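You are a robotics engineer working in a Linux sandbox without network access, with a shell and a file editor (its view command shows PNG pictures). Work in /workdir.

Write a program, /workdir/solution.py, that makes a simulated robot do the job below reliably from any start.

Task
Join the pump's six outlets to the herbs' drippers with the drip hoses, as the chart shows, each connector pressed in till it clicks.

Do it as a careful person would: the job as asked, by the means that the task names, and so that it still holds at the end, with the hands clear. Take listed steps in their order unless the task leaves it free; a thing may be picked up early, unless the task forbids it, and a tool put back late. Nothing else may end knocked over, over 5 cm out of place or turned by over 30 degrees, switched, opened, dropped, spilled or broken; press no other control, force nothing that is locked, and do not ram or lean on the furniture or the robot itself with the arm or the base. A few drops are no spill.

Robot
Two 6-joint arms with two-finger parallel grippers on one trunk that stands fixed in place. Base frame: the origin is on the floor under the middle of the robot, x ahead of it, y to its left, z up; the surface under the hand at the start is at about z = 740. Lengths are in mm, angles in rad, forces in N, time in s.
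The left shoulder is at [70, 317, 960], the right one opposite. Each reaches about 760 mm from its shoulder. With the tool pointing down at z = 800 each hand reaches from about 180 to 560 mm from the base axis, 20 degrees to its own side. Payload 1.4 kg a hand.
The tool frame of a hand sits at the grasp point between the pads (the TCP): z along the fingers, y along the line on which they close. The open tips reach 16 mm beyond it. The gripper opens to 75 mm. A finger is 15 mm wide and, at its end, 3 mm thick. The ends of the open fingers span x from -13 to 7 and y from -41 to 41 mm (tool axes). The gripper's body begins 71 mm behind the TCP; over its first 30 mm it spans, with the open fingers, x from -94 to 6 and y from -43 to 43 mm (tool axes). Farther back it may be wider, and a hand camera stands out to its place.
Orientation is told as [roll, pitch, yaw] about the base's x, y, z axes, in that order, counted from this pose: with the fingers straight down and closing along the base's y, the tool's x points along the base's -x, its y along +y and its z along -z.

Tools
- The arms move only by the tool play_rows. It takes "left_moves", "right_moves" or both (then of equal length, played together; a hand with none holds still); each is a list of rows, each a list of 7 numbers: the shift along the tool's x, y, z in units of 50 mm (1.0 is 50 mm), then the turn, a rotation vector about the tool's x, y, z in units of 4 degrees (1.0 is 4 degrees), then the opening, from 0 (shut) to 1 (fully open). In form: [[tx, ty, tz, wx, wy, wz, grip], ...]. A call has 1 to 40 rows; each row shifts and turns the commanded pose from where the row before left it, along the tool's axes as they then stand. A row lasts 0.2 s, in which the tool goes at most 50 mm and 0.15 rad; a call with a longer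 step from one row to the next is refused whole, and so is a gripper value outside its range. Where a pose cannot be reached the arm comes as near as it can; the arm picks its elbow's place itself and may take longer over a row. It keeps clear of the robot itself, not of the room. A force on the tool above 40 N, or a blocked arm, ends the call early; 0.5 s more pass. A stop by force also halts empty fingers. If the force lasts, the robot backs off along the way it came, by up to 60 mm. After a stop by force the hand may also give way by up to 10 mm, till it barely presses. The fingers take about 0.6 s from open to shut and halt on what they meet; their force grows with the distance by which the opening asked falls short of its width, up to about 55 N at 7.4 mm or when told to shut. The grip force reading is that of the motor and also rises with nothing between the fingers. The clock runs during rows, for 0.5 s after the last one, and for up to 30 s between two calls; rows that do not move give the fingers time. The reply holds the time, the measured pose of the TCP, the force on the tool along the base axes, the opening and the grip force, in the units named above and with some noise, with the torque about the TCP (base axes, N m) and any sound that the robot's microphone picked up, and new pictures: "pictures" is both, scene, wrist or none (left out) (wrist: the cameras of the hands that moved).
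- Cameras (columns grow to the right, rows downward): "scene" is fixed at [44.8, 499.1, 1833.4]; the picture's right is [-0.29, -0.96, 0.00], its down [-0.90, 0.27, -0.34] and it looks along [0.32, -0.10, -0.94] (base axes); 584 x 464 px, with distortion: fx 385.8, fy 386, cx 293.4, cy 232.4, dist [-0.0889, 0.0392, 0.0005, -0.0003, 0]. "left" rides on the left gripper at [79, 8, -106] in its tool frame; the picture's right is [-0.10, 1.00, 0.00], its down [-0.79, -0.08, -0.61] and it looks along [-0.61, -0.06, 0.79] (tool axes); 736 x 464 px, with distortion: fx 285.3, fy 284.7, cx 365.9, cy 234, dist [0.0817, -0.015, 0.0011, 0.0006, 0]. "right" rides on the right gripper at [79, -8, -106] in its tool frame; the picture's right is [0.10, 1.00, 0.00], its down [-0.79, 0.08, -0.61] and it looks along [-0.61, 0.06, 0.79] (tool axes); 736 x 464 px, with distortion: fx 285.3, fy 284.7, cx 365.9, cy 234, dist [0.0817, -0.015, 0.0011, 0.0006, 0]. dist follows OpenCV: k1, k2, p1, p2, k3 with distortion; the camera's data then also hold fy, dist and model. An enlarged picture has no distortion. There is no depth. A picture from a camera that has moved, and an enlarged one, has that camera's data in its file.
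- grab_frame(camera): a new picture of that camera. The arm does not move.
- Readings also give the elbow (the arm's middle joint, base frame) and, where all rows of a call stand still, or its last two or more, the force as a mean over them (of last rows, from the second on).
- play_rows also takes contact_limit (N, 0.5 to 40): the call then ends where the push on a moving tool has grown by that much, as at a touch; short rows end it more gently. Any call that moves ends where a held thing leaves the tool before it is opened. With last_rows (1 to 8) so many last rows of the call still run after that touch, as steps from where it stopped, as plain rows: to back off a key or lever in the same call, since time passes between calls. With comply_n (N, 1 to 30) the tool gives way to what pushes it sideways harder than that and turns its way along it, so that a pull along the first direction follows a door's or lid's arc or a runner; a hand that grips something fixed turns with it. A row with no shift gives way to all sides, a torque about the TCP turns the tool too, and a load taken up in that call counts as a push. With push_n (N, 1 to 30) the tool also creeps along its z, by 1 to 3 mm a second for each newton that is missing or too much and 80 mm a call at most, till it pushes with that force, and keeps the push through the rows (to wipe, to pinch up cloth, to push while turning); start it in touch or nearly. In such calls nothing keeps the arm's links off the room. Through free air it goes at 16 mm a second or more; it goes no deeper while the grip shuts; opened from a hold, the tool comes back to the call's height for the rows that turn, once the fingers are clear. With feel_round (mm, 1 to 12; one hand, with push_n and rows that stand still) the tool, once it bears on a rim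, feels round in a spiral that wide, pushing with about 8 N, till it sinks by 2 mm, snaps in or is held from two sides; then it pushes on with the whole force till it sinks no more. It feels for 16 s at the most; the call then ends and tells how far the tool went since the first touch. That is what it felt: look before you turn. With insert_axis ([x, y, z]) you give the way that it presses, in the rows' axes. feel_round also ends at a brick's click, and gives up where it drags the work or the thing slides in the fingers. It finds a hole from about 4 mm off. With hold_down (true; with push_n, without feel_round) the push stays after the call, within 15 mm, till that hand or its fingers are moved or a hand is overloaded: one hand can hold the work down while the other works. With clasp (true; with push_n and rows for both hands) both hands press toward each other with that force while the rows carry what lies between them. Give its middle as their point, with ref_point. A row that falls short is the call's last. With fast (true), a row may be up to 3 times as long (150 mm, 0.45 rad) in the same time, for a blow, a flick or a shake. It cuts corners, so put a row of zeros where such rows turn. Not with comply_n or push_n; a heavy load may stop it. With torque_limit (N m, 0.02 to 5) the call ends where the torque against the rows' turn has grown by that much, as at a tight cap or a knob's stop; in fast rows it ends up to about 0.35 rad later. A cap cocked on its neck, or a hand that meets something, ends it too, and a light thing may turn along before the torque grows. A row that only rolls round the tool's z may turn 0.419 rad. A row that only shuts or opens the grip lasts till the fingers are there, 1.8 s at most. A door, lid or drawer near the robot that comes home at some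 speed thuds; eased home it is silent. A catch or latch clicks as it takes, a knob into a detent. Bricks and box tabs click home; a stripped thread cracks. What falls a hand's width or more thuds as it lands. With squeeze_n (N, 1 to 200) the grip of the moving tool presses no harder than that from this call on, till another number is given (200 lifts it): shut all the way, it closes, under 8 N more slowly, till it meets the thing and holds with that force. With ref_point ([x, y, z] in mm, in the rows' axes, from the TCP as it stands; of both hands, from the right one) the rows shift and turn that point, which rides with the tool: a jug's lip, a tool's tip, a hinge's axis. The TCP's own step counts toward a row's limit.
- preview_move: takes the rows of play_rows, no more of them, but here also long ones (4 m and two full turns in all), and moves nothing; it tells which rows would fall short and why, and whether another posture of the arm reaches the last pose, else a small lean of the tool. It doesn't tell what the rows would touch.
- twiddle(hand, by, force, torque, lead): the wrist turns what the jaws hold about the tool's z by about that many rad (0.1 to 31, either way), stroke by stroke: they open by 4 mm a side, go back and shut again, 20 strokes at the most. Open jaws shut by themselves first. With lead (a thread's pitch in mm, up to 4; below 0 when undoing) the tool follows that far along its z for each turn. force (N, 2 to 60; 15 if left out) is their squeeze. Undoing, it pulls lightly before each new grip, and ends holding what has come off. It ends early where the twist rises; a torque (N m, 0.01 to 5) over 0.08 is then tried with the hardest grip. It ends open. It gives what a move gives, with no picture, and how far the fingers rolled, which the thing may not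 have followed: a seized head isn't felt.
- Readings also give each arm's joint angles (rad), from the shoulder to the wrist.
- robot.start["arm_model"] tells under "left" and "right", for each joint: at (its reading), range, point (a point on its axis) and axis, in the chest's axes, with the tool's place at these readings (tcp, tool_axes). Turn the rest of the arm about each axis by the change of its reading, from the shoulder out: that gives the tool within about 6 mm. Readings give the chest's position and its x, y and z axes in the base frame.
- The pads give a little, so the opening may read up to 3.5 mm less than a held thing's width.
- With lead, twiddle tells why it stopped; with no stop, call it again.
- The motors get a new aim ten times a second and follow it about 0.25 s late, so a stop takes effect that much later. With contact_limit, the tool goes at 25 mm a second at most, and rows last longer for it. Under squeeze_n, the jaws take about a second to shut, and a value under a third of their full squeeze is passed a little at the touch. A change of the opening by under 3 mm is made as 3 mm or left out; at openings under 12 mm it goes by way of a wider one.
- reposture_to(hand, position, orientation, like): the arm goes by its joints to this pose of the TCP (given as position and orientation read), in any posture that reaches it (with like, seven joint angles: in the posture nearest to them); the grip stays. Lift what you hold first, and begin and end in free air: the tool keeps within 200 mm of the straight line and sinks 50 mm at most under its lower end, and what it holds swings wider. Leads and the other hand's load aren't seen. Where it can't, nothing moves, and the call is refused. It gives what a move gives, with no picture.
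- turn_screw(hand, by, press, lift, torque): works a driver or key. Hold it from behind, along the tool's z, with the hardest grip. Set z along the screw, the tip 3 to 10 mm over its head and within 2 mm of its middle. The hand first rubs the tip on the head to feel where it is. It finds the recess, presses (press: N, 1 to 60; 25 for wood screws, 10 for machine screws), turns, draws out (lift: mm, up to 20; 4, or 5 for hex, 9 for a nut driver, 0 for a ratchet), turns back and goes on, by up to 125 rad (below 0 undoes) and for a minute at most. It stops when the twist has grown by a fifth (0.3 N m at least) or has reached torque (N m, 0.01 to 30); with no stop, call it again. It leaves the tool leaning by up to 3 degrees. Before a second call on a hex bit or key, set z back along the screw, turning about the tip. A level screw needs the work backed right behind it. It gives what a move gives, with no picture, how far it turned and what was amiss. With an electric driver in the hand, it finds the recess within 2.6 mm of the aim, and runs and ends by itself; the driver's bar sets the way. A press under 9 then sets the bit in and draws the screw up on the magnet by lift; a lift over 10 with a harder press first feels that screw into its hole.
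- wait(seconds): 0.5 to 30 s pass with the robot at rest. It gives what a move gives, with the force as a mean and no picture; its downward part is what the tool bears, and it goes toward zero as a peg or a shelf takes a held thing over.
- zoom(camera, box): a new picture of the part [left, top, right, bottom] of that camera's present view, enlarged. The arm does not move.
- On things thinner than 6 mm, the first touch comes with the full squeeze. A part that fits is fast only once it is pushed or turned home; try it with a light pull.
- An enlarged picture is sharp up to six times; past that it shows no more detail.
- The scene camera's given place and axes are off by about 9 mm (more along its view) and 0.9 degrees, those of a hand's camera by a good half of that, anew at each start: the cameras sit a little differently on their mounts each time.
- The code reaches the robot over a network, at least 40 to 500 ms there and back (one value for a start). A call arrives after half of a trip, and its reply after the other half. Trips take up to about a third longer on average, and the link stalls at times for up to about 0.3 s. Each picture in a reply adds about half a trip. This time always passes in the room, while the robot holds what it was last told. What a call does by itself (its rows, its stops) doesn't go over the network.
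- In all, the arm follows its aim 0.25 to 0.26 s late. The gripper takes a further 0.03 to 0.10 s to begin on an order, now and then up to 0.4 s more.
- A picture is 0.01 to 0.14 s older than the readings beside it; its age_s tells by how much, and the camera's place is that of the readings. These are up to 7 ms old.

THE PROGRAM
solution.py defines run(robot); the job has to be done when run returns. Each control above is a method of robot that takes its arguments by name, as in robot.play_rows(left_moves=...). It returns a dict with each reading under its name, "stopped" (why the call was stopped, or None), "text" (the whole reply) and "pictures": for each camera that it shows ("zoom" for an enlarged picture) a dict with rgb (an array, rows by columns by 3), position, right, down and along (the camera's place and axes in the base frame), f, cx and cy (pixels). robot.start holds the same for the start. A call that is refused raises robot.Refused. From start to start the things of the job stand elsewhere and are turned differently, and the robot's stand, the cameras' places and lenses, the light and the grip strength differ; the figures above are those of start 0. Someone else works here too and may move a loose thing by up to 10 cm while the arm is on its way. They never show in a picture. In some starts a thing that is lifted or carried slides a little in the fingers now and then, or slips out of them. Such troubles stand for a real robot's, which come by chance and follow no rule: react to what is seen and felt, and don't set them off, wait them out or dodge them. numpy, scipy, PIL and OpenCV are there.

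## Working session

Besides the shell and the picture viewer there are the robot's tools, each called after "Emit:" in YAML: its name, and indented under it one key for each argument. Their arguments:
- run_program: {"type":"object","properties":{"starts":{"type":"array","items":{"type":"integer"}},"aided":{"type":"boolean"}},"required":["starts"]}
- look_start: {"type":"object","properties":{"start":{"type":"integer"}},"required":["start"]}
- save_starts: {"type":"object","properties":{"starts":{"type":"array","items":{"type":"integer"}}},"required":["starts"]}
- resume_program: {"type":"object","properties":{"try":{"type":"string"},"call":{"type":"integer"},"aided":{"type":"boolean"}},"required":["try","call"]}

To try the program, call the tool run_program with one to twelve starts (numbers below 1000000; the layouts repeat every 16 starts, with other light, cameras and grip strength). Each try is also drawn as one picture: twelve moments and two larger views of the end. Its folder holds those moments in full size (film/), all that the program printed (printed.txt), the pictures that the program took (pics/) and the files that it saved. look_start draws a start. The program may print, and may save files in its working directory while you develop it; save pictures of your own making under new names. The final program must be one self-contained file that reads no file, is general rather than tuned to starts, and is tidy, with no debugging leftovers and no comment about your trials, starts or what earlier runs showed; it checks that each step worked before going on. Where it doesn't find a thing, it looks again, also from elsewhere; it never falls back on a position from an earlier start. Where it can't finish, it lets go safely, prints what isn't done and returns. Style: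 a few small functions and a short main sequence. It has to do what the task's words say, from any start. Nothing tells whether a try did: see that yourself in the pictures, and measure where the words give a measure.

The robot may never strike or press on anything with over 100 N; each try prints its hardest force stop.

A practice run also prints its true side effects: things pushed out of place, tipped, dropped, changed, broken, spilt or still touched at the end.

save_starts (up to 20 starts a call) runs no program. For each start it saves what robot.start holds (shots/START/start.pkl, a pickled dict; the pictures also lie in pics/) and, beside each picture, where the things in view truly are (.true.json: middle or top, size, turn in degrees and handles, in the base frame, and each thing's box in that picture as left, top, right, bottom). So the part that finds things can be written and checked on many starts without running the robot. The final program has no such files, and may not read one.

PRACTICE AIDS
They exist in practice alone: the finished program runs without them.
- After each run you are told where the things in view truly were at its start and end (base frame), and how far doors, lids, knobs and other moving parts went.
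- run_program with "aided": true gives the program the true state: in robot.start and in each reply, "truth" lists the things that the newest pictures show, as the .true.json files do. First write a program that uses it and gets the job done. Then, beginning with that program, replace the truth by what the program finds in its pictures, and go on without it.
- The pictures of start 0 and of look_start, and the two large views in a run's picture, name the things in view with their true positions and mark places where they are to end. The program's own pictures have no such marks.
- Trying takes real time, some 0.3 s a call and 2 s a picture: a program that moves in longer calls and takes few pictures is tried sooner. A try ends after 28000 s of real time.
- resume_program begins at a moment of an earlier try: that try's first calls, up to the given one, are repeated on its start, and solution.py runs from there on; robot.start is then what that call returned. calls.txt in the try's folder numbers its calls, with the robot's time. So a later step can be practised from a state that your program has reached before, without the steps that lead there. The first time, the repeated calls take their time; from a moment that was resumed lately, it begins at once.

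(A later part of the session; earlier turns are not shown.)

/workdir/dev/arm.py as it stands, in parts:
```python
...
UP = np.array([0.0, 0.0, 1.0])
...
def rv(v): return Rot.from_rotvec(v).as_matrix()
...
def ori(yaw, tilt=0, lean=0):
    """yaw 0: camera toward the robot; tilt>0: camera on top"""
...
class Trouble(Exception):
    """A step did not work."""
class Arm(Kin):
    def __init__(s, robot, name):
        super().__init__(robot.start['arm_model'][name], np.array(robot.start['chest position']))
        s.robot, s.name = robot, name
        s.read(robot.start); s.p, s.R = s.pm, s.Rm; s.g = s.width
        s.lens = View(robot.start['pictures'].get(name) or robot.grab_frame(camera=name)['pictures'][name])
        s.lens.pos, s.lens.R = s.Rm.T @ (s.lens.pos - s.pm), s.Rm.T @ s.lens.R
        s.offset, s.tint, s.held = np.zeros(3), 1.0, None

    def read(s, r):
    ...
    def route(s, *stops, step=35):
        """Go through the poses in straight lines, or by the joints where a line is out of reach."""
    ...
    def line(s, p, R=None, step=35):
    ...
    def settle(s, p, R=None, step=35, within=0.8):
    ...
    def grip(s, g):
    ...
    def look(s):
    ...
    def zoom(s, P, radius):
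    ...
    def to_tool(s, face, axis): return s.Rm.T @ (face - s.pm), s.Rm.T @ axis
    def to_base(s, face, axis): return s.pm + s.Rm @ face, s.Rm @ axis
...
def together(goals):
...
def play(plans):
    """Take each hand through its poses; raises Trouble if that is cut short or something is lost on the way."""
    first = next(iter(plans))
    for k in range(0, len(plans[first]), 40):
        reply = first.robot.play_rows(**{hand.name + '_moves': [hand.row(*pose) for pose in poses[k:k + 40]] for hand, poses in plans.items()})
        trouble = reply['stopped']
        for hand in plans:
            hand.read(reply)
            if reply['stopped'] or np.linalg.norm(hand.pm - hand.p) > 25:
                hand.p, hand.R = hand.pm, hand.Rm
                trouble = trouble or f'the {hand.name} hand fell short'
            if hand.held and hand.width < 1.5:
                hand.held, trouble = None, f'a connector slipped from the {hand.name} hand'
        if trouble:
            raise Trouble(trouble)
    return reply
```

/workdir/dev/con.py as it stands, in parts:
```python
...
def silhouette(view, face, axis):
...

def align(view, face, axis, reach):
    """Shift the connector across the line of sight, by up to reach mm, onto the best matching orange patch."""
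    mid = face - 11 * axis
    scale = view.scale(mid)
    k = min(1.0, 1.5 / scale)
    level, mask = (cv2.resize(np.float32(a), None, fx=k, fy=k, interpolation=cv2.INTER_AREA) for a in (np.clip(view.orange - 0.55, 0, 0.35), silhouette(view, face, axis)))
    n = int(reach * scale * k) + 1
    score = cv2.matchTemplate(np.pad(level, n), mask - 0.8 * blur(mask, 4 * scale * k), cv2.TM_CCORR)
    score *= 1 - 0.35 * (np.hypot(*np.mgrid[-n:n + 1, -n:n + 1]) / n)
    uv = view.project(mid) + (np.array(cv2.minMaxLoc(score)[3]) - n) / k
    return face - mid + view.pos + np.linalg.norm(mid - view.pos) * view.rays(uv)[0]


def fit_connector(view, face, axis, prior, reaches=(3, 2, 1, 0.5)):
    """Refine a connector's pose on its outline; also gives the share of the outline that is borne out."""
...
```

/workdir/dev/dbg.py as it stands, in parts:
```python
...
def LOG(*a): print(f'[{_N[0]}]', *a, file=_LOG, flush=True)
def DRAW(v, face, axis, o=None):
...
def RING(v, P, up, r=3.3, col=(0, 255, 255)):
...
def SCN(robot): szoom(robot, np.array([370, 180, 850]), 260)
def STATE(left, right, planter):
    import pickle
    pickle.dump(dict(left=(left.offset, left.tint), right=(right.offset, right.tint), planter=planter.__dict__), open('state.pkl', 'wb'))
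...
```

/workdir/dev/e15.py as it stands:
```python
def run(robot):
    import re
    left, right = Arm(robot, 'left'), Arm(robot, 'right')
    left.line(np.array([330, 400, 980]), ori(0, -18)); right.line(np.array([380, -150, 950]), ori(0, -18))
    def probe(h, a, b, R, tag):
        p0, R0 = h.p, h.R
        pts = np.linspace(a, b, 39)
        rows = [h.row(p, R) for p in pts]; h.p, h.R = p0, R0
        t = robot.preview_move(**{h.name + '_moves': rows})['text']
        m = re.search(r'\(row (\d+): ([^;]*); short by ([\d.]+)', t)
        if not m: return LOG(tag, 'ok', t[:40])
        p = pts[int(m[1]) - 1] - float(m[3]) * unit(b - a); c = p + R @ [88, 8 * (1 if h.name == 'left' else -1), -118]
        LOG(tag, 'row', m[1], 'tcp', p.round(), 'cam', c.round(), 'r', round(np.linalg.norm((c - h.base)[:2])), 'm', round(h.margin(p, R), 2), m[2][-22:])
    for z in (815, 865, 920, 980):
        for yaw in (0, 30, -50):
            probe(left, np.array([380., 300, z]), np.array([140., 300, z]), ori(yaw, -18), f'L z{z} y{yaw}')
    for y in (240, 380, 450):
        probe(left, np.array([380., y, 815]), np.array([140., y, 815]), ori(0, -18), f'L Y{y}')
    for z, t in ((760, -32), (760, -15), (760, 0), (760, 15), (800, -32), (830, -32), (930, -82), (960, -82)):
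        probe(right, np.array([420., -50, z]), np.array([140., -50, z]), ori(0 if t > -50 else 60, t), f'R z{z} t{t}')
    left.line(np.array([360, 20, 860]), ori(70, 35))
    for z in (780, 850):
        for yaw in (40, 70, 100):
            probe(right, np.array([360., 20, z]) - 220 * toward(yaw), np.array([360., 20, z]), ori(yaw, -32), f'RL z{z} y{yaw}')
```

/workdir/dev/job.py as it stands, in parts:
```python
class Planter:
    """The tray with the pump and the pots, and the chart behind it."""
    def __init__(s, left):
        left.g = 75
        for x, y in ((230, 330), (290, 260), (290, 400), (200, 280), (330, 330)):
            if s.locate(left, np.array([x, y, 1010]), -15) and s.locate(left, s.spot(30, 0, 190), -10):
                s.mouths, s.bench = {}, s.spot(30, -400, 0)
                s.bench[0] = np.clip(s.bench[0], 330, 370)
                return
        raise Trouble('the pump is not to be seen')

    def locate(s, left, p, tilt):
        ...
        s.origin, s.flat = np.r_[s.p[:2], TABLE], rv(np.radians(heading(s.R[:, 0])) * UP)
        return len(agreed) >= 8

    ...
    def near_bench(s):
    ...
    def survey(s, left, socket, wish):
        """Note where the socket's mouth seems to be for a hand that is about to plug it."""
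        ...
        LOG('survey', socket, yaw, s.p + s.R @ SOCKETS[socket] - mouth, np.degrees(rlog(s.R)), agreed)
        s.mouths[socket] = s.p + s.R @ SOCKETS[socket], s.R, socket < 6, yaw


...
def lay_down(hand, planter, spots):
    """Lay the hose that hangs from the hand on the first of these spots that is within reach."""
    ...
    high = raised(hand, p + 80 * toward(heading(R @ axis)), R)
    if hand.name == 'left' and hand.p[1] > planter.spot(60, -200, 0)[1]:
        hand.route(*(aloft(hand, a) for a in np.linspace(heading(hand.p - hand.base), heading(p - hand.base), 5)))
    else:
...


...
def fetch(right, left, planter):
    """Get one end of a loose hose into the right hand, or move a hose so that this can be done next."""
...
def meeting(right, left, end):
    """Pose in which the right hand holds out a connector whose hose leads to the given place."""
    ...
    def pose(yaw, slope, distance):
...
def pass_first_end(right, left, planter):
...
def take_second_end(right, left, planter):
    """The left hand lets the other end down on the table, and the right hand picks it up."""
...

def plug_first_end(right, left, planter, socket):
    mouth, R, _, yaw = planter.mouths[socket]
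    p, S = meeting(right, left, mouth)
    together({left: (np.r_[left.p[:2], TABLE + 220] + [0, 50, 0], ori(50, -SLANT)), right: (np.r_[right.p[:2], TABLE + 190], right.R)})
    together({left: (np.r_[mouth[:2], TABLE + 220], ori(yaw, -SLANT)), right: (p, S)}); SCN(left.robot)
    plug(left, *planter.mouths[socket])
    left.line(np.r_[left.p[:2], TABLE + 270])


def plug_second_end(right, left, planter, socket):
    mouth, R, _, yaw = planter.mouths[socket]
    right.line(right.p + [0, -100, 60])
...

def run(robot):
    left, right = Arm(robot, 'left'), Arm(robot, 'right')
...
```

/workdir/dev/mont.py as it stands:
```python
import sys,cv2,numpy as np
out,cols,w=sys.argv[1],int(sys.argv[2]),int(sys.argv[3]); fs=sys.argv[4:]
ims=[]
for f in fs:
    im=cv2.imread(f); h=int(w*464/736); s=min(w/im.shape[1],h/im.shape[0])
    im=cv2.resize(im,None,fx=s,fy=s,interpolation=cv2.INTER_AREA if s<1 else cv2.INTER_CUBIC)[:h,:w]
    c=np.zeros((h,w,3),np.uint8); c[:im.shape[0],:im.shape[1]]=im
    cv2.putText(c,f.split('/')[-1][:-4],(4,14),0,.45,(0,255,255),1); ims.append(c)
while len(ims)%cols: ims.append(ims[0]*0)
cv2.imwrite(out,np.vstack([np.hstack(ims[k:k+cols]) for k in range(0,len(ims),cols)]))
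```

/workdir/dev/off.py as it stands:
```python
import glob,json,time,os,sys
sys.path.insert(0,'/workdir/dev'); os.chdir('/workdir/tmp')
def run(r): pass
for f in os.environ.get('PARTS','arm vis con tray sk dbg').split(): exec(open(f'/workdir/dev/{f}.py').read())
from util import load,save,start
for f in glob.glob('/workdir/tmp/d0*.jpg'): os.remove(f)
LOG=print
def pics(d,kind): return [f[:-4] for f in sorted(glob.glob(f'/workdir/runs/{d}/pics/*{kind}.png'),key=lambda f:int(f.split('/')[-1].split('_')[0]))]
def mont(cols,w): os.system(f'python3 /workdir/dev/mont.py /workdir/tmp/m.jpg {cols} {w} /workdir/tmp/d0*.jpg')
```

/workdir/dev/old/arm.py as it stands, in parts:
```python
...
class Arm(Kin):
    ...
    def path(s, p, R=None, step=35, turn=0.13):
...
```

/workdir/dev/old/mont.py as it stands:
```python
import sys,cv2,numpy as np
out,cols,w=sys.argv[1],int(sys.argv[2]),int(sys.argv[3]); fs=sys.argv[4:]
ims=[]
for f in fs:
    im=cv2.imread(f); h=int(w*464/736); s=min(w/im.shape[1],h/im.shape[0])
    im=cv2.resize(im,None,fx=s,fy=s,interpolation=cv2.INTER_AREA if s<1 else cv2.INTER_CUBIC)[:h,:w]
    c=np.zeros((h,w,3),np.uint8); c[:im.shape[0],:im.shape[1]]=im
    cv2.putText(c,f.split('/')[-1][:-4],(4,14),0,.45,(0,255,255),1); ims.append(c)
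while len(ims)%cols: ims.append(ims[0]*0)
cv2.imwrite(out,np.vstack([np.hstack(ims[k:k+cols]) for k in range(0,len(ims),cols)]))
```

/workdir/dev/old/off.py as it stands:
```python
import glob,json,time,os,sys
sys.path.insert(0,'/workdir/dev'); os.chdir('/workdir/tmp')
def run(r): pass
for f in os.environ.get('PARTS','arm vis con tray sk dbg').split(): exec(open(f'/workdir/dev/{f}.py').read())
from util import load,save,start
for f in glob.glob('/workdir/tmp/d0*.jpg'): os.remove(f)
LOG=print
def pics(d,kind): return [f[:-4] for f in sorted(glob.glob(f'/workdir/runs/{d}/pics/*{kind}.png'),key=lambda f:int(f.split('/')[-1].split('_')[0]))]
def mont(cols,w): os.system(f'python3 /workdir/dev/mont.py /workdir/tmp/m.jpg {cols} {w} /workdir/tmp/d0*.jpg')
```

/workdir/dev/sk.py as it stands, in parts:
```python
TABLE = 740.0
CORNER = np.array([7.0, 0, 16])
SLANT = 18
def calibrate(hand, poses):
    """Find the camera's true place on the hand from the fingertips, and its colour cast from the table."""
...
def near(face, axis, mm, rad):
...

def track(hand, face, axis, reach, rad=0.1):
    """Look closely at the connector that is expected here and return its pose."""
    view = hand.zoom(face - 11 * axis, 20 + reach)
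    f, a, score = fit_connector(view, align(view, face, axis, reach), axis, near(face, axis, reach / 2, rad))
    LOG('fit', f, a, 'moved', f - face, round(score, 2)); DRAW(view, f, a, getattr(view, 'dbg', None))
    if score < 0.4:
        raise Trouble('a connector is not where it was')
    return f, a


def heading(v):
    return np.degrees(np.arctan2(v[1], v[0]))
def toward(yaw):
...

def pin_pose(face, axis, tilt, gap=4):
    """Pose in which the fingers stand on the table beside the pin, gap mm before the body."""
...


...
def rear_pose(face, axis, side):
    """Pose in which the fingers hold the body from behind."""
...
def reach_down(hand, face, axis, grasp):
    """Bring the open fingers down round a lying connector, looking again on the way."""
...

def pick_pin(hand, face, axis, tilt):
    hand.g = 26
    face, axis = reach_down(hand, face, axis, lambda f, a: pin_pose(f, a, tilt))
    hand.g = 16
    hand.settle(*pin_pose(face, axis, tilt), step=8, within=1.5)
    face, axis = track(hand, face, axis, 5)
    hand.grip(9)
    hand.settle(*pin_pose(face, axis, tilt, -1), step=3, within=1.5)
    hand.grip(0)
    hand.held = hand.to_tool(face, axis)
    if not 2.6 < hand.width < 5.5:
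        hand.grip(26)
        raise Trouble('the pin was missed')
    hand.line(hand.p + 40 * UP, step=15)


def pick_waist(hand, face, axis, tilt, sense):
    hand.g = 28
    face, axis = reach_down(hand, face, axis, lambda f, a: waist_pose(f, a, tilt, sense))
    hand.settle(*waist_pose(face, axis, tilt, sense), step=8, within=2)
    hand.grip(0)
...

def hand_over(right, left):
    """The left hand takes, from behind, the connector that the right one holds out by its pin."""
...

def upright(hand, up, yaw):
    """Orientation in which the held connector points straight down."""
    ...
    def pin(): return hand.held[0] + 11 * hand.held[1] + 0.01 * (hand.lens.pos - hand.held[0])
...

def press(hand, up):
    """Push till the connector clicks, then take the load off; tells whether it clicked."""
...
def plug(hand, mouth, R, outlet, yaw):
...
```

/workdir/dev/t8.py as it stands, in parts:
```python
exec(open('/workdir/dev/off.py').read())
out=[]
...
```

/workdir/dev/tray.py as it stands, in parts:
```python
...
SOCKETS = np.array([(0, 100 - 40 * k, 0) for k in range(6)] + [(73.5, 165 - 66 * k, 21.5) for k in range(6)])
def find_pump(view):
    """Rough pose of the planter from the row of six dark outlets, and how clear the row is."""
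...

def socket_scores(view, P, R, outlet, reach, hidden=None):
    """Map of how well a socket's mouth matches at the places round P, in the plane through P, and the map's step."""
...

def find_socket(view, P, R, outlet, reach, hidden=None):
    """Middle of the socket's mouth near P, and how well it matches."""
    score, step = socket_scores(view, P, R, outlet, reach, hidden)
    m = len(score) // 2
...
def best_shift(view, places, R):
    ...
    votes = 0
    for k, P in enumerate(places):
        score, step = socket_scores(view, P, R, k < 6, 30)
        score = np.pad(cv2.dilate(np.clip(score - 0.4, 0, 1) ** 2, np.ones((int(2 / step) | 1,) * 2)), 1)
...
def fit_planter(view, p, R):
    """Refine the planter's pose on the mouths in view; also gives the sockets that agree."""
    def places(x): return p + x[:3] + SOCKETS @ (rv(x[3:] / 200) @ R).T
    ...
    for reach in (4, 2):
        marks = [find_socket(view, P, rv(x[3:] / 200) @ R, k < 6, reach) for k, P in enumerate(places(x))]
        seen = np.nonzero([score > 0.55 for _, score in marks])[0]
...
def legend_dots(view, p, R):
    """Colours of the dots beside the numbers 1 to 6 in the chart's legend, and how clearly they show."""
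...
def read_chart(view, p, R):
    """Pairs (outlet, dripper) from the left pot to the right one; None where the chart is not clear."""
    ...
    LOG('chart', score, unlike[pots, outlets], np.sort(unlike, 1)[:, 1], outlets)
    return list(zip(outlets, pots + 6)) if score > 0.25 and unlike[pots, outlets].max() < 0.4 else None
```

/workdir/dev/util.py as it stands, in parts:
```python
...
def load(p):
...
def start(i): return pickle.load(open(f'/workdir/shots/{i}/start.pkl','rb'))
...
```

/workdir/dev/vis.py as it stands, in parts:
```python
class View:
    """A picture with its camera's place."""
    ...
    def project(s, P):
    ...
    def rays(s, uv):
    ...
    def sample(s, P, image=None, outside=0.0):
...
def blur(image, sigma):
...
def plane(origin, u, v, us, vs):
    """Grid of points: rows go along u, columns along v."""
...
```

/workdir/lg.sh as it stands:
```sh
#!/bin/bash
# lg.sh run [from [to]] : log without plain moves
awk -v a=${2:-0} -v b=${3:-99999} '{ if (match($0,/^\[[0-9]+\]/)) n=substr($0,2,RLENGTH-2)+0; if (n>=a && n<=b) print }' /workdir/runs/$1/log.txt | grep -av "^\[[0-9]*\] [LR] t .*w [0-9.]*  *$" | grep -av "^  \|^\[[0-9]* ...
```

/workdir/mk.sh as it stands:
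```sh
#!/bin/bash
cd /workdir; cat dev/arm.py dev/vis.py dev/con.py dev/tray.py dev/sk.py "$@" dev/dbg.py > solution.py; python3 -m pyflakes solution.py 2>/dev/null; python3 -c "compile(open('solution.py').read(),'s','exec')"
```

View /workdir/tmp/m.jpg

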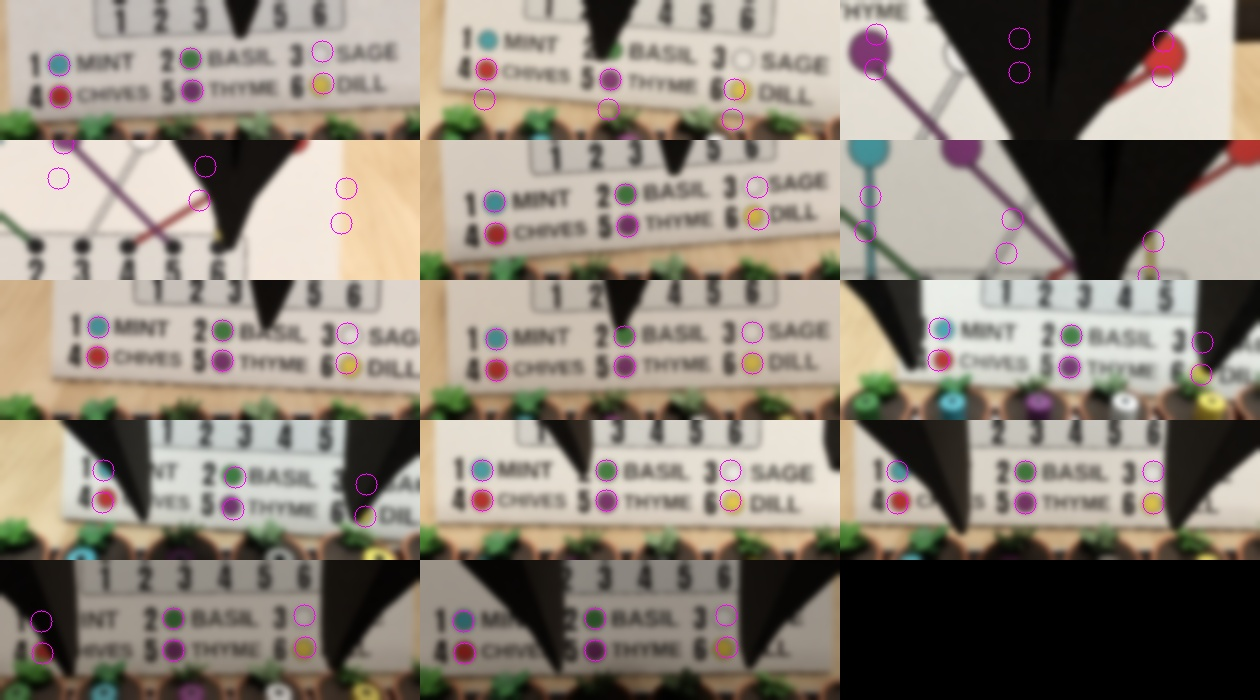

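```bash
cd /workdir && mkdir -p dev/old/v024 && cp dev/{arm,vis,con,tray,sk,job,dbg}.py dev/old/v024/ && python3 - <<'EOF'
import re
def sub(f,a,b,n=1):
    s=open(f).read(); assert a in s,(f,a); open(f,'w').write(s.replace(a,b) if n==0 else s.replace(a,b,n))
def fn(f,name,new):
    s=open(f).read(); m=re.search(r'^def '+name+r'\(.*?(?=^\S|\Z)',s[0:],re.S|re.M)
    i=s.index('def '+name+'('); j=re.search(r'\n\n\n|\Z',s[i:]).start()+i
    open(f,'w').write(s[:i]+new.strip('\n')+s[j:]+('' if j<len(s) else '\n'))
open('dev/ed.py','w').write('''import re
def sub(f,a,b,n=1):
    f=f'/workdir/dev/{f}.py'; s=open(f).read(); assert a in s,(f,a); open(f,'w').write(s.replace(a,b) if n==0 else s.replace(a,b,n))
def fn(f,name,new):
    f=f'/workdir/dev/{f}.py'; s=open(f).read()
    i=re.search(r'^(def|class) '+name+r'[(:]',s,re.M).start(); j=re.search(r'\\n\\n\\n|\\Z',s[i:]).start()+i
    open(f,'w').write(s[:i]+new.strip('\\n')+s[j:]+('' if j<len(s) else '\\n') if new else s[:i]+s[j+3:])
''')
EOF
python3 - <<'EOF'
import sys; sys.path.insert(0,'/workdir/dev')
from ed import *
sub('tray','unlike[pots, outlets].max() < 0.4','unlike[pots, outlets].max() < 0.2')
sub('tray','score > 0.25 and','score > 0.2 and')
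fn('tray','socket_scores','''
def socket_scores(view, P, R, reach, hidden=None):
    """Map of how well a socket's mouth matches at the places round P, in the plane through P, and the map's step."""
    pixel = 1 / view.scale(P)
    step = max(0.12, pixel / 3, reach / 100)
    n, m = int(6.5 / step), int(reach / step) + 1
    span = np.arange(-n - m, n + m + 1) * step
    grid = plane(P, R[:, 0], R[:, 1], span, span)
    patch = np.log(view.sample(grid).mean(2) + 12)
    patch -= patch.mean()
    r = np.hypot(*np.mgrid[-n:n + 1, -n:n + 1]) * step
    seen = np.ones_like(patch) if hidden is None else 1 - view.sample(grid, np.float32(hidden))
    disc = np.float32(r < 6.5)
    def total(a, b): return cv2.matchTemplate(seen * a, disc * b, cv2.TM_CCORR).astype(float)
    count = total(1, 1) + 1e-3
    def match(surround):
        model = blur(np.where(r < 2.9, 0, np.where(r < 3.65, 1, surround)), 0.9 * pixel / step)
        sp, sm = total(patch, 1), total(1, model)
        spread = (total(patch * patch, 1) - sp * sp / count + 1e-3 * count) * (total(1, model * model) - sm * sm / count)
        return (total(patch, model) - sp * sm / count) / np.sqrt(np.maximum(spread, 1e-6))
    return np.maximum(match(0.15), match(0.85)) * np.minimum(1, 1.6 * count / disc.sum()), step
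''')
sub('tray','def find_socket(view, P, R, outlet, reach, hidden=None)','def find_socket(view, P, R, reach, hidden=None)')
sub('tray','socket_scores(view, P, R, outlet, reach, hidden)','socket_scores(view, P, R, reach, hidden)')
sub('tray','''    for k, P in enumerate(places):
        score, step = socket_scores(view, P, R, k < 6, 30)''','''    for P in places:
        score, step = socket_scores(view, P, R, 30)''')
sub('tray','[find_socket(view, P, rv(x[3:] / 200) @ R, k < 6, reach) for k, P in enumerate(places(x))]','[find_socket(view, P, rv(x[3:] / 200) @ R, reach) for P in places(x)]')

sub('arm',"s.offset, s.tint, s.held = np.zeros(3), 1.0, None","s.offset, s.tint, s.held, s.heard = np.zeros(3), 1.0, None, ''")
sub('arm',"            hand.read(reply)\n","            hand.read(reply)\n            hand.heard += str(reply.get('heard') or '')\n")

fn('con','align','''
def align(view, face, axis, reach):
    """Places within reach mm across the line of sight where the connector matches an orange patch, the best first."""
    mid = face - 11 * axis
    scale = view.scale(mid)
    k = min(1.0, 1.5 / scale)
    level, mask = (cv2.resize(np.float32(a), None, fx=k, fy=k, interpolation=cv2.INTER_AREA) for a in (np.clip(view.orange - 0.55, 0, 0.35), silhouette(view, face, axis)))
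    n = int(reach * scale * k) + 1
    score = cv2.matchTemplate(np.pad(level, n), mask - 0.8 * blur(mask, 4 * scale * k), cv2.TM_CCORR)
    score *= 1 - 0.35 * (np.hypot(*np.mgrid[-n:n + 1, -n:n + 1]) / n)
    peaks = sorted(np.argwhere(score == cv2.dilate(score, np.ones((9, 9)))), key=lambda ij: -score[tuple(ij)])[:4]
    uv = view.project(mid) + (np.array(peaks)[:, ::-1] - n) / k
    return face - mid + view.pos + np.linalg.norm(mid - view.pos) * view.rays(uv)
''')
fn('sk','track','''
def track(hand, face, axis, reach, rad=0.1):
    """Look closely at the connector that is expected here and return its pose."""
    view = hand.zoom(face - 11 * axis, 20 + reach)
    for guess in align(view, face, axis, reach):
        f, a, score = fit_connector(view, guess, axis, near(face, axis, reach / 2, rad))
        LOG('fit', f, a, 'moved', f - face, round(score, 2)); DRAW(view, f, a, getattr(view, 'dbg', None))
        if score > 0.4:
            return f, a
    raise Trouble('a connector is not where it was')
''')
fn('sk','pick_pin','''
def pick_pin(hand, face, axis, tilt):
    hand.g = 26
    face, axis = reach_down(hand, face, axis, lambda f, a: pin_pose(f, a, tilt))
    hand.g = 16
    hand.settle(*pin_pose(face, axis, tilt), step=8, within=3)
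    face, axis = track(hand, face, axis, 5)
    for gap in (7, 11):
        hand.line(*pin_pose(face, axis, tilt, gap), step=2)
        hand.grip(9)
        if hand.width < 10.5:
            break
        hand.grip(16)
    hand.line(*pin_pose(face, axis, tilt, gap - 8), step=2)
    hand.grip(0)
    if not 2.6 < hand.width < 5.5:
        raise Trouble('the pin was missed')
    hand.held = hand.to_tool(face, axis)
    hand.line(hand.p + 40 * UP, step=15)
''')
sub('sk','def pin_pose(face, axis, tilt, gap=4)','def pin_pose(face, axis, tilt, gap=7)')
fn('sk','hand_over','''
def take_body(hand, face, axis):
    held = hand.to_tool(face, axis); LOG('held', held)
    hand.grip(0)
    if not 10 < hand.width < 15:
        raise Trouble('the body was missed')
    hand.held = held


def hand_over(right, left):
    """The left hand takes, from behind, the connector that the right one holds out by its pin."""
    face, axis = right.to_base(*right.held)
    left.g = 36
    for back, reach in ((70, 50), (30, 12), (0, 5), (0, 5)):
        p, R = rear_pose(face, axis, right.Rm[:, 1])
        left.settle(p - back * R @ [-0.3, 0, 1], R, step=35 if back > 40 else 10, within=1.5 + back)
        face, axis = track(left, face, axis, reach)
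    take_body(left, face, axis)
    right.grip(22)
    away = right.p + 25 * axis - 15 * right.R[:, 2]
    right.route((away, right.R), (away - 50 * right.R[:, 2], right.R), step=20)
''')
fn('sk','poke','''
def press(hand, up, force):
    """Push down till there is a click or the push has grown by this force; gives the push reached."""
    rest, push = hand.force @ up, 0
    for _ in range(25):
        if 'snap' in hand.heard or push > force:
            break
        hand.line(hand.p - 2 * up, step=1)
        push = hand.force @ up - rest
    return push


def ease_off(hand, up):
    for _ in range(6):
        if hand.force @ up > 6:
            hand.line(hand.p + up * (hand.force @ up - 2) / 2.5, step=3)


def poke(hand, goal, up):
    """Lower the pin at goal; tells whether it went into a hole."""
    def off(): return hand.pm + hand.Rm @ pin_tip(hand) - goal
    hand.line(goal + 1.5 * up - hand.R @ pin_tip(hand), step=2)
    for _ in range(6):
        miss = off() - up * (up @ off())
        if np.linalg.norm(miss) < 0.5:
            break
        hand.line(hand.p - 0.35 * miss + up * np.clip(1.2 - up @ off(), -0.3, 0.6))
    LOG('poke from', off(), hand.force)
    push = press(hand, up, 11)
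    LOG('poke to', off(), push, 'depth', -up @ off() - push / 3.5, hand.heard)
    return 'snap' in hand.heard or -up @ off() - push / 3.5 > 2.5
''')
fn('sk','aim','''
def pin_tip(hand):
    face, axis = hand.held
    return face + 11 * axis + 0.01 * (hand.lens.pos - face)


def sight(hand, mouth, R, slides=(0,)):
    """See how the connector sits in the fingers and where the socket's mouth is; None for a mouth that doesn't show."""
    face, axis = hand.to_base(*hand.held)
    view = hand.zoom((face - 14 * axis + mouth) / 2, 12 + 0.4 * np.linalg.norm(face - 14 * axis - mouth))
    face, axis, score = max((fit_connector(view, face + d * axis, axis, near(face + d * axis, axis, 1.5, 0.06)) for d in slides), key=lambda fit: fit[2])
    LOG('held', hand.to_tool(face, axis), score); DRAW(view, face, axis)
    if score > 0.25:
        hand.held = hand.to_tool(face, axis)
    found, score = find_socket(view, mouth, R, 6, cv2.dilate(silhouette(view, face, axis), np.ones((7, 7))))
    LOG('socket', mouth, found - mouth, score); RING(view, found, R[:, 2])
    return found if score > 0.55 else None


def aim(hand, mouth, R, yaw):
    """Set the pin into the socket."""
    up = R[:, 2]
    for attempt in range(8):
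        for height in (6,) if attempt else (22, 6):
            turn = upright(hand, up, yaw)
            hand.line(mouth + height * up - turn @ pin_tip(hand), turn, step=height)
            found = sight(hand, mouth, R, (0, -4, 4, 8, 12) if height > 6 else (0, 4))
            if found is not None and not attempt:
                mouth = found
        if poke(hand, mouth, up):
            sight(hand, mouth, R)
            return
        ease_off(hand, up)
        found = sight(hand, hand.pm + hand.Rm @ pin_tip(hand), R)
        hand.line(hand.p + 6 * up, step=2)
        if found is not None:
            mouth = mouth + 0.7 * (found - mouth - up * (up @ (found - mouth)))
    raise Trouble('the pin did not find its socket')
''')
s=open('/workdir/dev/sk.py').read()
i=s.rindex('def press(hand, up):')
s=s[:i]+'''def plug(hand, mouth, R, yaw):
    """Press the held connector into the socket till it clicks, if need be with the fingertips on its shoulder."""
    up, hand.heard = R[:, 2], ''
    aim(hand, mouth, R, yaw)
    press(hand, up, 7)
    ease_off(hand, up)
    face, axis = hand.held
    shoulder = hand.p + hand.R @ (face - 30 * axis - CORNER + [2, -face[1], 0])
    hand.grip(22)
    for _ in range(2):
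        if 'snap' not in hand.heard:
            hand.line(shoulder, step=10); hand.zoom(mouth + 15 * up, 30)
            hand.grip(8)
            press(hand, up, 30); hand.zoom(mouth + 15 * up, 30)
            ease_off(hand, up)
            hand.grip(22)
    hand.line(shoulder + 30 * up, step=15); hand.zoom(mouth + 15 * up, 30)
    if 'snap' not in hand.heard:
        raise Trouble('the connector did not click')
'''
open('/workdir/dev/sk.py','w').write(s)

sub('job','''            if s.locate(left, np.array([x, y, 1010]), -15) and s.locate(left, s.spot(30, 0, 190), -10):
                s.mouths, s.bench = {}, s.spot(30, -400, 0)''','''            if s.locate(left, np.array([x, y, 1010]), -15) and s.locate(left, s.spot(40, (y - 330) / 2, 240), -35) and s.pairs:
                s.mouths, s.plugged, s.bench = {}, set(), s.spot(30, -400, 0)''')
sub('job',"        return len(agreed) >= 8","        s.pairs = read_chart(view, s.p, s.R)\n        return len(agreed) >= 8")
sub('job',"s.R, socket < 6, yaw","s.R, yaw")
sub('job',"if hand.name == 'left' and hand.p[1] > planter.spot(60, -200, 0)[1]:","if hand.p[1] > planter.spot(60, -230, 0)[1]:")
fn('job','park','''
def withdraw(hand):
    hand.grip(max(hand.g, 26))
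    hand.line(hand.p + 40 * UP - 50 * hand.R[:, 2], step=20)


def park(hand):
    hand.route((np.r_[hand.p[:2], max(hand.p[2], TABLE + 230)], hand.R), (hand.base + [250, -40, 80], ori(0, -35)))
''')
fn('job','plug_first_end','''
def plug_first_end(right, left, planter, socket):
    mouth, _, yaw = planter.mouths[socket]
    spot = np.r_[right.p[:2], TABLE]
    left.line(spot + [10, 100, 240], ori(-60, -SLANT)); SCN(left.robot)
    together({left: (spot + [10, 170, 240], left.R), right: (spot + 190 * UP, right.R)}); SCN(left.robot)
    together({left: (np.r_[mouth[:2], TABLE + 220], ori(yaw, -SLANT)), right: meeting(right, left, mouth)}); SCN(left.robot)
    planter.plugged.add(socket)
    plug(left, *planter.mouths[socket])
    left.line(np.r_[left.p[:2], TABLE + 270])
''')
s=open('/workdir/dev/job.py').read()
s=s[:s.index('def run(robot)')]+'''def put_back(right, left, planter, dripper):
    """Return a hose that is only partly joined to the table."""
    if left.held or dripper in planter.plugged or not right.held:
        withdraw(right)
        park(right)
    if not left.held:
        withdraw(left)
        park(left)
    for hand in (left, right):
        if hand.held:
            lay_down(hand, planter, planter.near_bench())


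def join(right, left, planter, outlet, dripper):
    for _ in range(8):
        fetch(right, left, planter)
        if right.held:
            break
    else:
        raise Trouble('no hose can be picked up')
    pass_first_end(right, left, planter); SCN(left.robot)
    take_second_end(right, left, planter)
    plug_first_end(right, left, planter, dripper); SCN(left.robot)
    hand_over(right, left); SCN(left.robot)
    plug_second_end(right, left, planter, outlet); right.look(); park(left); SCN(left.robot)
    LOG('JOINED', outlet, dripper)


def run(robot):
    left, right = Arm(robot, 'left'), Arm(robot, 'right')
    calibrate(right, [(np.array([300 - 12 * k, -80 - 25 * k, 930]), ori(10 + 15 * k, 0)) for k in range(5)])
    calibrate(left, [(np.array([300 - 12 * k, 560 + 15 * k, 930]), ori(35 + 15 * k, 0)) for k in range(5)])
    planter = Planter(left)
    for outlet, dripper in planter.pairs:
        planter.survey(left, outlet, np.clip(heading(planter.flat @ (SOCKETS[dripper] - SOCKETS[outlet])), -50, 50))
    for outlet, dripper in planter.pairs:
        planter.survey(left, dripper, -20)
    STATE(left, right, planter)
    todo, troubles, tidy = planter.pairs[:NH], 0, True
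    while todo and troubles < 4:
        try:
            if not tidy:
                put_back(right, left, planter, todo[0][1])
            join(right, left, planter, *todo[0])
            todo, tidy = todo[1:], True
        except Trouble as trouble:
            LOG('TROUBLE', trouble, WHERE()); SCN(robot)
            if todo[0][1] in planter.plugged: raise
            troubles, tidy = troubles + 1, False
NH = 2
'''
open('/workdir/dev/job.py','w').write(s)
sub('dbg','def STATE(',"def WHERE():\n    import traceback, sys\n    return '>'.join(f.name for f in traceback.extract_tb(sys.exc_info()[2])[1:])\ndef STATE(")
EOF
./mk.sh dev/job.py
```

```text
(no output)
```

Emit:
run_program:
  starts: [3,6,10,9]

```text
start 3: the program ran to its end; ended at 34 s after 28 calls; force stops 0; side effects: none; picture: runs/025_start3/film.png
truly, at the start (base frame, mm): drip hose middle [426.0, -112.0, 742.0]; hose connector middle [342.0, -157.0, 747.0], turned 104.0 degrees; hose connector middle [331.0, -118.0, 747.0], turned -72.0 degrees; drip hose middle [427.0, 619.0, 744.0]; hose connector middle [386.0, 705.0, 747.0], turned 11.0 degrees; hose connector middle [424.0, 715.0, 747.0], turned 15.0 degrees; drip hose middle [482.0, 613.0, 742.0]; hose connector middle [460.0, 706.0, 747.0], turned -2.0 degrees; hose connector middle [500.0, 706.0, 747.0], turned -177.0 degrees; drip hose middle [556.0, 624.0, 742.0]; hose connector middle [534.0, 716.0, 747.0], turned -1.0 degrees; hose connector middle [574.0, 717.0, 747.0], turned -176.0 degrees; drip hose middle [547.0, 64.0, 745.0]; hose connector middle [475.0, 3.0, 747.0], turned -60.0 degrees; hose connector middle [454.0, 37.0, 747.0], turned 123.0 degrees; drip hose middle [590.0, -178.0, 742.0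]
truly, at the end (base frame, mm): drip hose middle [426.0, -112.0, 742.0]; hose connector middle [342.0, -157.0, 747.0], turned 104.0 degrees; hose connector middle [331.0, -118.0, 747.0], turned -72.0 degrees; drip hose middle [427.0, 619.0, 744.0]; hose connector middle [386.0, 705.0, 747.0], turned 11.0 degrees; hose connector middle [424.0, 715.0, 747.0], turned 15.0 degrees; drip hose middle [482.0, 613.0, 742.0]; hose connector middle [460.0, 706.0, 747.0], turned -2.0 degrees; hose connector middle [500.0, 706.0, 747.0], turned -177.0 degrees; drip hose middle [556.0, 624.0, 742.0]; hose connector middle [534.0, 716.0, 747.0], turned -1.0 degrees; hose connector middle [574.0, 717.0, 747.0], turned -176.0 degrees; drip hose middle [547.0, 64.0, 745.0]; hose connector middle [475.0, 3.0, 747.0], turned -60.0 degrees; hose connector middle [454.0, 37.0, 747.0], turned 123.0 degrees; drip hose middle [590.0, -178.0, 742.0]
solution.py:405: RuntimeWarning: invalid value encountered in sqrt
  dot = np.sqrt(blur(np.ptp(chart, axis=2), 3) * paper) / 255
<run_path>.Trouble: the pump is not to be seen

start 6: the program ran to its end; ended at 30 s after 22 calls; force stops 0; side effects: none; picture: runs/025_start6/film.png
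truly, at the start (base frame, mm): drip hose middle [323.0, -15.0, 742.0]; hose connector middle [240.0, -62.0, 747.0], turned 105.0 degrees; hose connector middle [228.0, -24.0, 747.0], turned -70.0 degrees; drip hose middle [303.0, 720.0, 742.0]; hose connector middle [278.0, 812.0, 747.0], turned 1.0 degrees; hose connector middle [318.0, 814.0, 747.0], turned -174.0 degrees; drip hose middle [382.0, 723.0, 743.0]; hose connector middle [358.0, 815.0, 747.0], turned -1.0 degrees; hose connector middle [398.0, 817.0, 747.0], turned -168.0 degrees; drip hose middle [436.0, 726.0, 743.0]; hose connector middle [442.0, 821.0, 747.0], turned 163.0 degrees; hose connector middle [480.0, 810.0, 747.0], turned 168.0 degrees; drip hose middle [460.0, 132.0, 742.0]; hose connector middle [379.0, 82.0, 747.0], turned 107.0 degrees; hose connector middle [365.0, 120.0, 747.0], turned -68.0 degrees; drip hose middle [412.0, -69.0, 742.0]
truly, at the end (base frame, mm): drip hose middle [323.0, -15.0, 742.0]; hose connector middle [240.0, -62.0, 747.0], turned 105.0 degrees; hose connector middle [228.0, -24.0, 747.0], turned -70.0 degrees; drip hose middle [303.0, 720.0, 742.0]; hose connector middle [278.0, 812.0, 747.0], turned 1.0 degrees; hose connector middle [318.0, 814.0, 747.0], turned -174.0 degrees; drip hose middle [382.0, 723.0, 743.0]; hose connector middle [358.0, 815.0, 747.0], turned -1.0 degrees; hose connector middle [398.0, 817.0, 747.0], turned -168.0 degrees; drip hose middle [436.0, 726.0, 743.0]; hose connector middle [442.0, 821.0, 747.0], turned 163.0 degrees; hose connector middle [480.0, 810.0, 747.0], turned 168.0 degrees; drip hose middle [460.0, 132.0, 742.0]; hose connector middle [379.0, 82.0, 747.0], turned 107.0 degrees; hose connector middle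 [365.0, 120.0, 747.0], turned -68.0 degrees; drip hose middle [412.0, -69.0, 742.0]
solution.py:405: RuntimeWarning: invalid value encountered in sqrt
  dot = np.sqrt(blur(np.ptp(chart, axis=2), 3) * paper) / 255
<run_path>.Trouble: the pump is not to be seen

start 10: the program ran to its end; ended at 27 s after 28 calls; force stops 0; side effects: none; picture: runs/025_start10/film.png
truly, at the start (base frame, mm): drip hose middle [367.0, -82.0, 745.0]; hose connector middle [276.0, -115.0, 747.0], turned 93.0 degrees; hose connector middle [273.0, -75.0, 747.0], turned 95.0 degrees; drip hose middle [356.0, 638.0, 742.0]; hose connector middle [320.0, 727.0, 747.0], turned 8.0 degrees; hose connector middle [360.0, 734.0, 747.0], turned -167.0 degrees; drip hose middle [430.0, 661.0, 742.0]; hose connector middle [405.0, 753.0, 747.0], turned 1.0 degrees; hose connector middle [445.0, 755.0, 747.0], turned -174.0 degrees; drip hose middle [507.0, 677.0, 742.0]; hose connector middle [487.0, 771.0, 747.0], turned -2.0 degrees; hose connector middle [527.0, 771.0, 747.0], turned -177.0 degrees; drip hose middle [410.0, -57.0, 743.0]; hose connector middle [322.0, -18.0, 747.0], turned 50.0 degrees; hose connector middle [346.0, 14.0, 747.0], turned -125.0 degrees; drip hose middle [469.0, -134.0, 743.0]
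truly, at the end (base frame, mm): drip hose middle [367.0, -82.0, 745.0]; hose connector middle [276.0, -115.0, 747.0], turned 93.0 degrees; hose connector middle [273.0, -75.0, 747.0], turned 95.0 degrees; drip hose middle [356.0, 638.0, 742.0]; hose connector middle [320.0, 727.0, 747.0], turned 8.0 degrees; hose connector middle [360.0, 734.0, 747.0], turned -167.0 degrees; drip hose middle [430.0, 661.0, 742.0]; hose connector middle [405.0, 753.0, 747.0], turned 1.0 degrees; hose connector middle [445.0, 755.0, 747.0], turned -174.0 degrees; drip hose middle [507.0, 677.0, 742.0]; hose connector middle [487.0, 771.0, 747.0], turned -2.0 degrees; hose connector middle [527.0, 771.0, 747.0], turned -177.0 degrees; drip hose middle [410.0, -57.0, 743.0]; hose connector middle [322.0, -18.0, 747.0], turned 50.0 degrees; hose connector middle [346.0, 14.0, 747.0], turned -125.0 degrees; drip hose middle [469.0, -134.0, 743.0]
<run_path>.Trouble: the pump is not to be seen

start 9: the program ran to its end; ended at 31 s after 22 calls; force stops 0; side effects: none; picture: runs/025_start9/film.png
truly, at the start (base frame, mm): drip hose middle [402.0, -16.0, 742.0]; hose connector middle [308.0, -35.0, 747.0], turned 87.0 degrees; hose connector middle [308.0, 5.0, 747.0], turned -88.0 degrees; drip hose middle [289.0, 717.0, 742.0]; hose connector middle [265.0, 809.0, 747.0], turned 0.0 degrees; hose connector middle [305.0, 811.0, 747.0], turned -175.0 degrees; drip hose middle [351.0, 725.0, 742.0]; hose connector middle [340.0, 820.0, 747.0], turned -8.0 degrees; hose connector middle [380.0, 816.0, 747.0], turned 177.0 degrees; drip hose middle [448.0, 715.0, 742.0]; hose connector middle [430.0, 809.0, 747.0], turned -3.0 degrees; hose connector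 middle [470.0, 808.0, 747.0], turned -179.0 degrees; drip hose middle [456.0, 39.0, 742.0]; hose connector middle [363.0, 61.0, 747.0], turned 63.0 degrees; hose connector middle [380.0, 97.0, 747.0], turned -113.0 degrees; drip hose middle [319.0, -90.0, 742.0]
truly, at the end (base frame, mm): drip hose middle [402.0, -16.0, 742.0]; hose connector middle [308.0, -35.0, 747.0], turned 87.0 degrees; hose connector middle [308.0, 5.0, 747.0], turned -88.0 degrees; drip hose middle [289.0, 717.0, 742.0]; hose connector middle [265.0, 809.0, 747.0], turned 0.0 degrees; hose connector middle [305.0, 811.0, 747.0], turned -175.0 degrees; drip hose middle [351.0, 725.0, 742.0]; hose connector middle [340.0, 820.0, 747.0], turned -8.0 degrees; hose connector middle [380.0, 816.0, 747.0], turned 177.0 degrees; drip hose middle [448.0, 715.0, 742.0]; hose connector middle [430.0, 809.0, 747.0], turned -3.0 degrees; hose connector middle [470.0, 808.0, 747.0], turned -179.0 degrees; drip hose middle [456.0, 39.0, 742.0]; hose connector middle [363.0, 61.0, 747.0], turned 63.0 degrees; hose connector middle [380.0, 97.0, 747.0], turned -113.0 degrees; drip hose middle [319.0, -90.0, 742.0]
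<run_path>.Trouble: the pump is not to be seen
```

```bash
cd /workdir && ./lg.sh 025_start3 | head -12; ./lg.sh 025_start10 | head -6;  python3 dev/mont.py tmp/m.jpg 2 736 $(ls runs/025_start3/pics/*left.png | sed -n 3p) $(ls runs/025_start10/pics/*left.png | sed -n 3p)
```

```text
[10] pump [338.33 285.14 780.68] [1.03 0.72 3.41] [ 0 1 2 3 4 5 6 7 8 9 10 11]
[10] chart 0.4228917 [0.02 0.03 0.06 0.11 0.06 0. ] [0.34 0.39 0.36 0.34 0.27 0.38] [1 0 4 2 5 3]
[12] pump [492.75 237.7 816.4 ] [ 0.45 -0.09 -24.15] [0 2]
[12] chart 0.29501048 [0.29 0.14 0.2 0.01 0.16 0.04] [0.29 0.12 0.12 0.12 0.12 0.04] [0 5 4 3 2 1]
[14] pump [342.59 294.37 786.91] [2.09 0.2 3.32] [ 0 1 2 3 4 5 6 7 8 9 10 11]
[14] chart 0.46453056 [0.01 0.03 0.04 0.02 0.09 0.03] [0.34 0.36 0.36 0.35 0.39 0.41] [1 0 4 2 5 3]
[16] pump [491.32 241.72 797.12] [ 0.01 -0.04 -25.45] [5 8]
[16] chart 0.24568157 [0. 0.17 0.01 0.25 0.16 0.02] [0.01 0.02 0.02 0.01 0.02 0.02] [3 0 4 1 5 2]
[18] pump [339.12 275.77 785.78] [0.11 0.8 3.12] [ 0 1 2 3 4 5 6 7 8 9 10 11]
[18] chart 0.40922022 [0.02 0.04 0.05 0. 0.09 0.06] [0.33 0.35 0.34 0.34 0.39 0.41] [1 0 4 2 5 3]
[20] pump [437.22 256.12 818.88] [ -0.28 0.06 -23.25] [3 4 5]
[20] chart 0.2130544 [0.12 0.1 0.01 0. 0.15 0. ] [0.02 0.02 0.01 0.01 0.02 0.05] [5 0 3 4 1 2]
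[10] pump [319.43 289.47 795.21] [-0.11 -4.47 -1.62] [ 0 1 2 3 4 5 6 7 8 9 10 11]
[10] chart 0.25387624 [0.04 0.41 0.04 0.02 0.08 0.03] [0.32 0.39 0.33 0.05 0.33 0.39] [1 0 4 2 5 3]
[12] pump [507.1 420.78 800.81] [0.65 0.42 0.83] [ 3 10]
[12] chart 0.19662827 [0.2 0. 0. 0.01 0.02 0.02] [0.2 0. 0. 0.02 0.02 0.02] [3 0 1 4 5 2]
[14] pump [320.47 287.4 794.38] [-0.43 -4.36 -1.68] [ 0 1 2 3 4 5 6 7 8 9 10 11]
[14] chart 0.3165643 [0.02 0.04 0.04 0.01 0.05 0.05] [0.33 0.41 0.34 0.35 0.37 0.39] [1 0 4 2 5 3]
```

View /workdir/tmp/m.jpg

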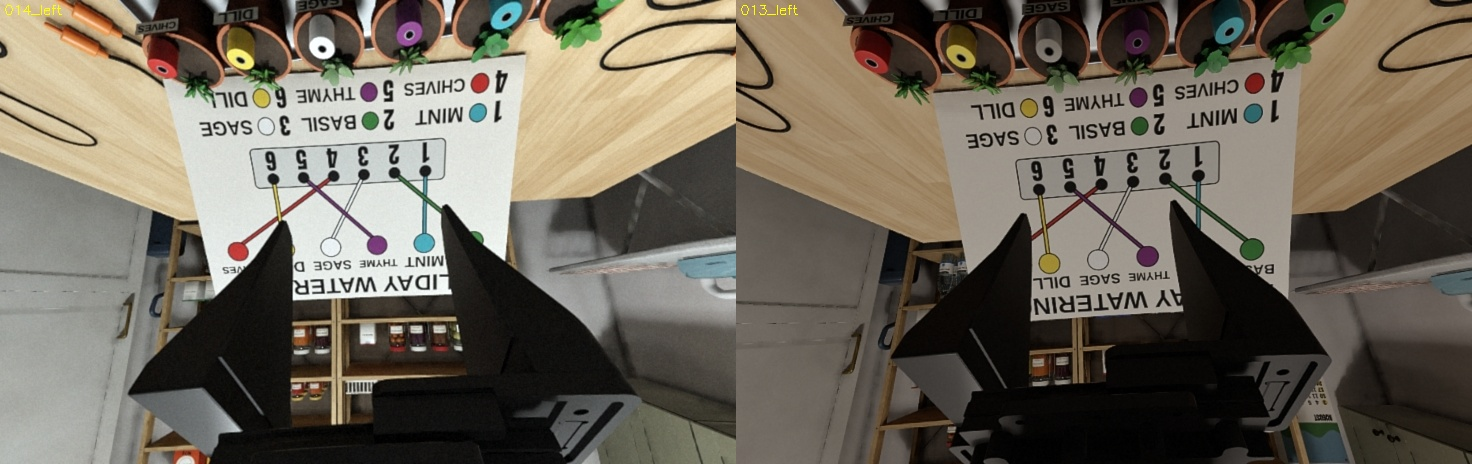

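```bash
cd /workdir && python3 - <<'EOF'
import sys; sys.path.insert(0,'/workdir/dev')
from ed import *
sub('tray',"np.sqrt(blur(np.ptp(chart, axis=2), 3) * paper)","np.sqrt(np.abs(blur(np.ptp(chart, axis=2), 3) * paper))")
fn('tray','read_chart','''
def dripper_colours(view, p, R):
    rim = 6.3 * np.array([toward(a) for a in range(0, 360, 15)])
    return np.median(view.sample(p + (SOCKETS[6:, None] + rim) @ R.T), 1)


def read_chart(view, p, R, drippers):
    """Pairs (outlet, dripper) from the left pot to the right one; None where the chart is not clear."""
    def hue(rgb): return (rgb - rgb.mean(1, keepdims=True)) / (rgb.max(1, keepdims=True) + 10)
    score, dots = legend_dots(view, p, R)
    unlike = np.linalg.norm(hue(drippers)[:, None] - hue(dots), axis=2)
    pots, outlets = linear_sum_assignment(unlike)
    LOG('chart', score, unlike[pots, outlets], outlets)
    return list(zip(outlets, pots + 6)) if score > 0.2 and unlike[pots, outlets].max() < 0.2 else None
''')
sub('job',"s.locate(left, s.spot(40, (y - 330) / 2, 240), -35) and s.pairs:","s.locate(left, s.spot(30, (y - 330) / 3, 190), -10) and s.read(left):")
sub('job',"        s.pairs = read_chart(view, s.p, s.R)\n        return len(agreed) >= 8","""        s.colours = dripper_colours(view, s.p, s.R)
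        return len(agreed) >= 8

    def read(s, left):
        left.line(s.spot(40, 0, 240), ori(0, -32))
        s.pairs = read_chart(left.look(), s.p, s.R, s.colours)
        return s.pairs""")
EOF
cat > dev/t8.py <<'EOF'
exec(open('/workdir/dev/off.py').read())
for i in (3,6,10):
    v=View(load(pics(f'024_start{i}','left')[2]))
    sc,p,R=find_pump(v); p,R,ok=fit_planter(v,p,R)
    print(len(ok),read_chart(View(load(pics(f'025_start{i}','left')[2])),p,R,dripper_colours(v,p,R)) is not None)
EOF
python3 dev/t8.py; ./lg.sh 025_start9 | grep pump;  ./lg.sh 025_start6 | grep pump; ./mk.sh dev/job.py
```

```text
chart 0.46018925 [0.01 0.02 0.05 0.04 0.08 0.03] [1 0 4 2 5 3]
12 True
chart 0.43494296 [0.   0.03 0.06 0.08 0.06 0.03] [1 0 4 2 5 3]
12 True
chart 0.3022531 [0.01 0.04 0.03 0.03 0.04 0.04] [1 0 4 2 5 3]
12 True
[10] pump [258.04 386.19 793.51] [-1.11 -3.09 2.88] [ 0 1 2 3 4 5 6 7 8 9 10 11]
[12] pump [363.75 303.68 796.59] [ 0.22 -0.07 -15.3 ] [3 6]
[14] pump [490.46 281.38 837.07] [-0.57 -0.01 2.54] [0 3]
[16] pump [498.71 322.85 835.22] [ 3.65 -0.03 6.56] [0 1 3]
[18] pump [256.51 384.97 791.18] [-1.2 -2.97 2.98] [ 0 1 2 3 4 5 6 7 8 9 10 11]
[20] pump [391.59 308.3 791.44] [ -3.6 -1.97 -17.48] [3 5 7]
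[22] pump [499.83 285.7 832.61] [-0.68 -0. 1.93] [0 2]
<run_path>.Trouble: the pump is not to be seen
[10] pump [243.14 387.83 789.7 ] [-1.44 0.15 -2.79] [ 0 1 2 3 4 5 6 7 8 9 10 11]
[12] pump [321.82 500.9 809.95] [ 0.02 0. 20.97] [3]
[14] pump [148.68 389.68 826.62] [ 0. 0. -3.] []
[16] pump [388.45 425.82 834.76] [ 0.29 -0. -1.88] [0 5]
[18] pump [239.86 395.38 788.07] [-0.54 0.55 -2.56] [ 0 1 2 3 4 5 6 7 8 9 10 11]
[20] pump [315.47 497.67 816.38] [-0.21 -0.02 21.6 ] [3 7]
[22] pump [151.05 383.05 826.8 ] [ 0. 0. -1.5] []
<run_path>.Trouble: the pump is not to be seen
```

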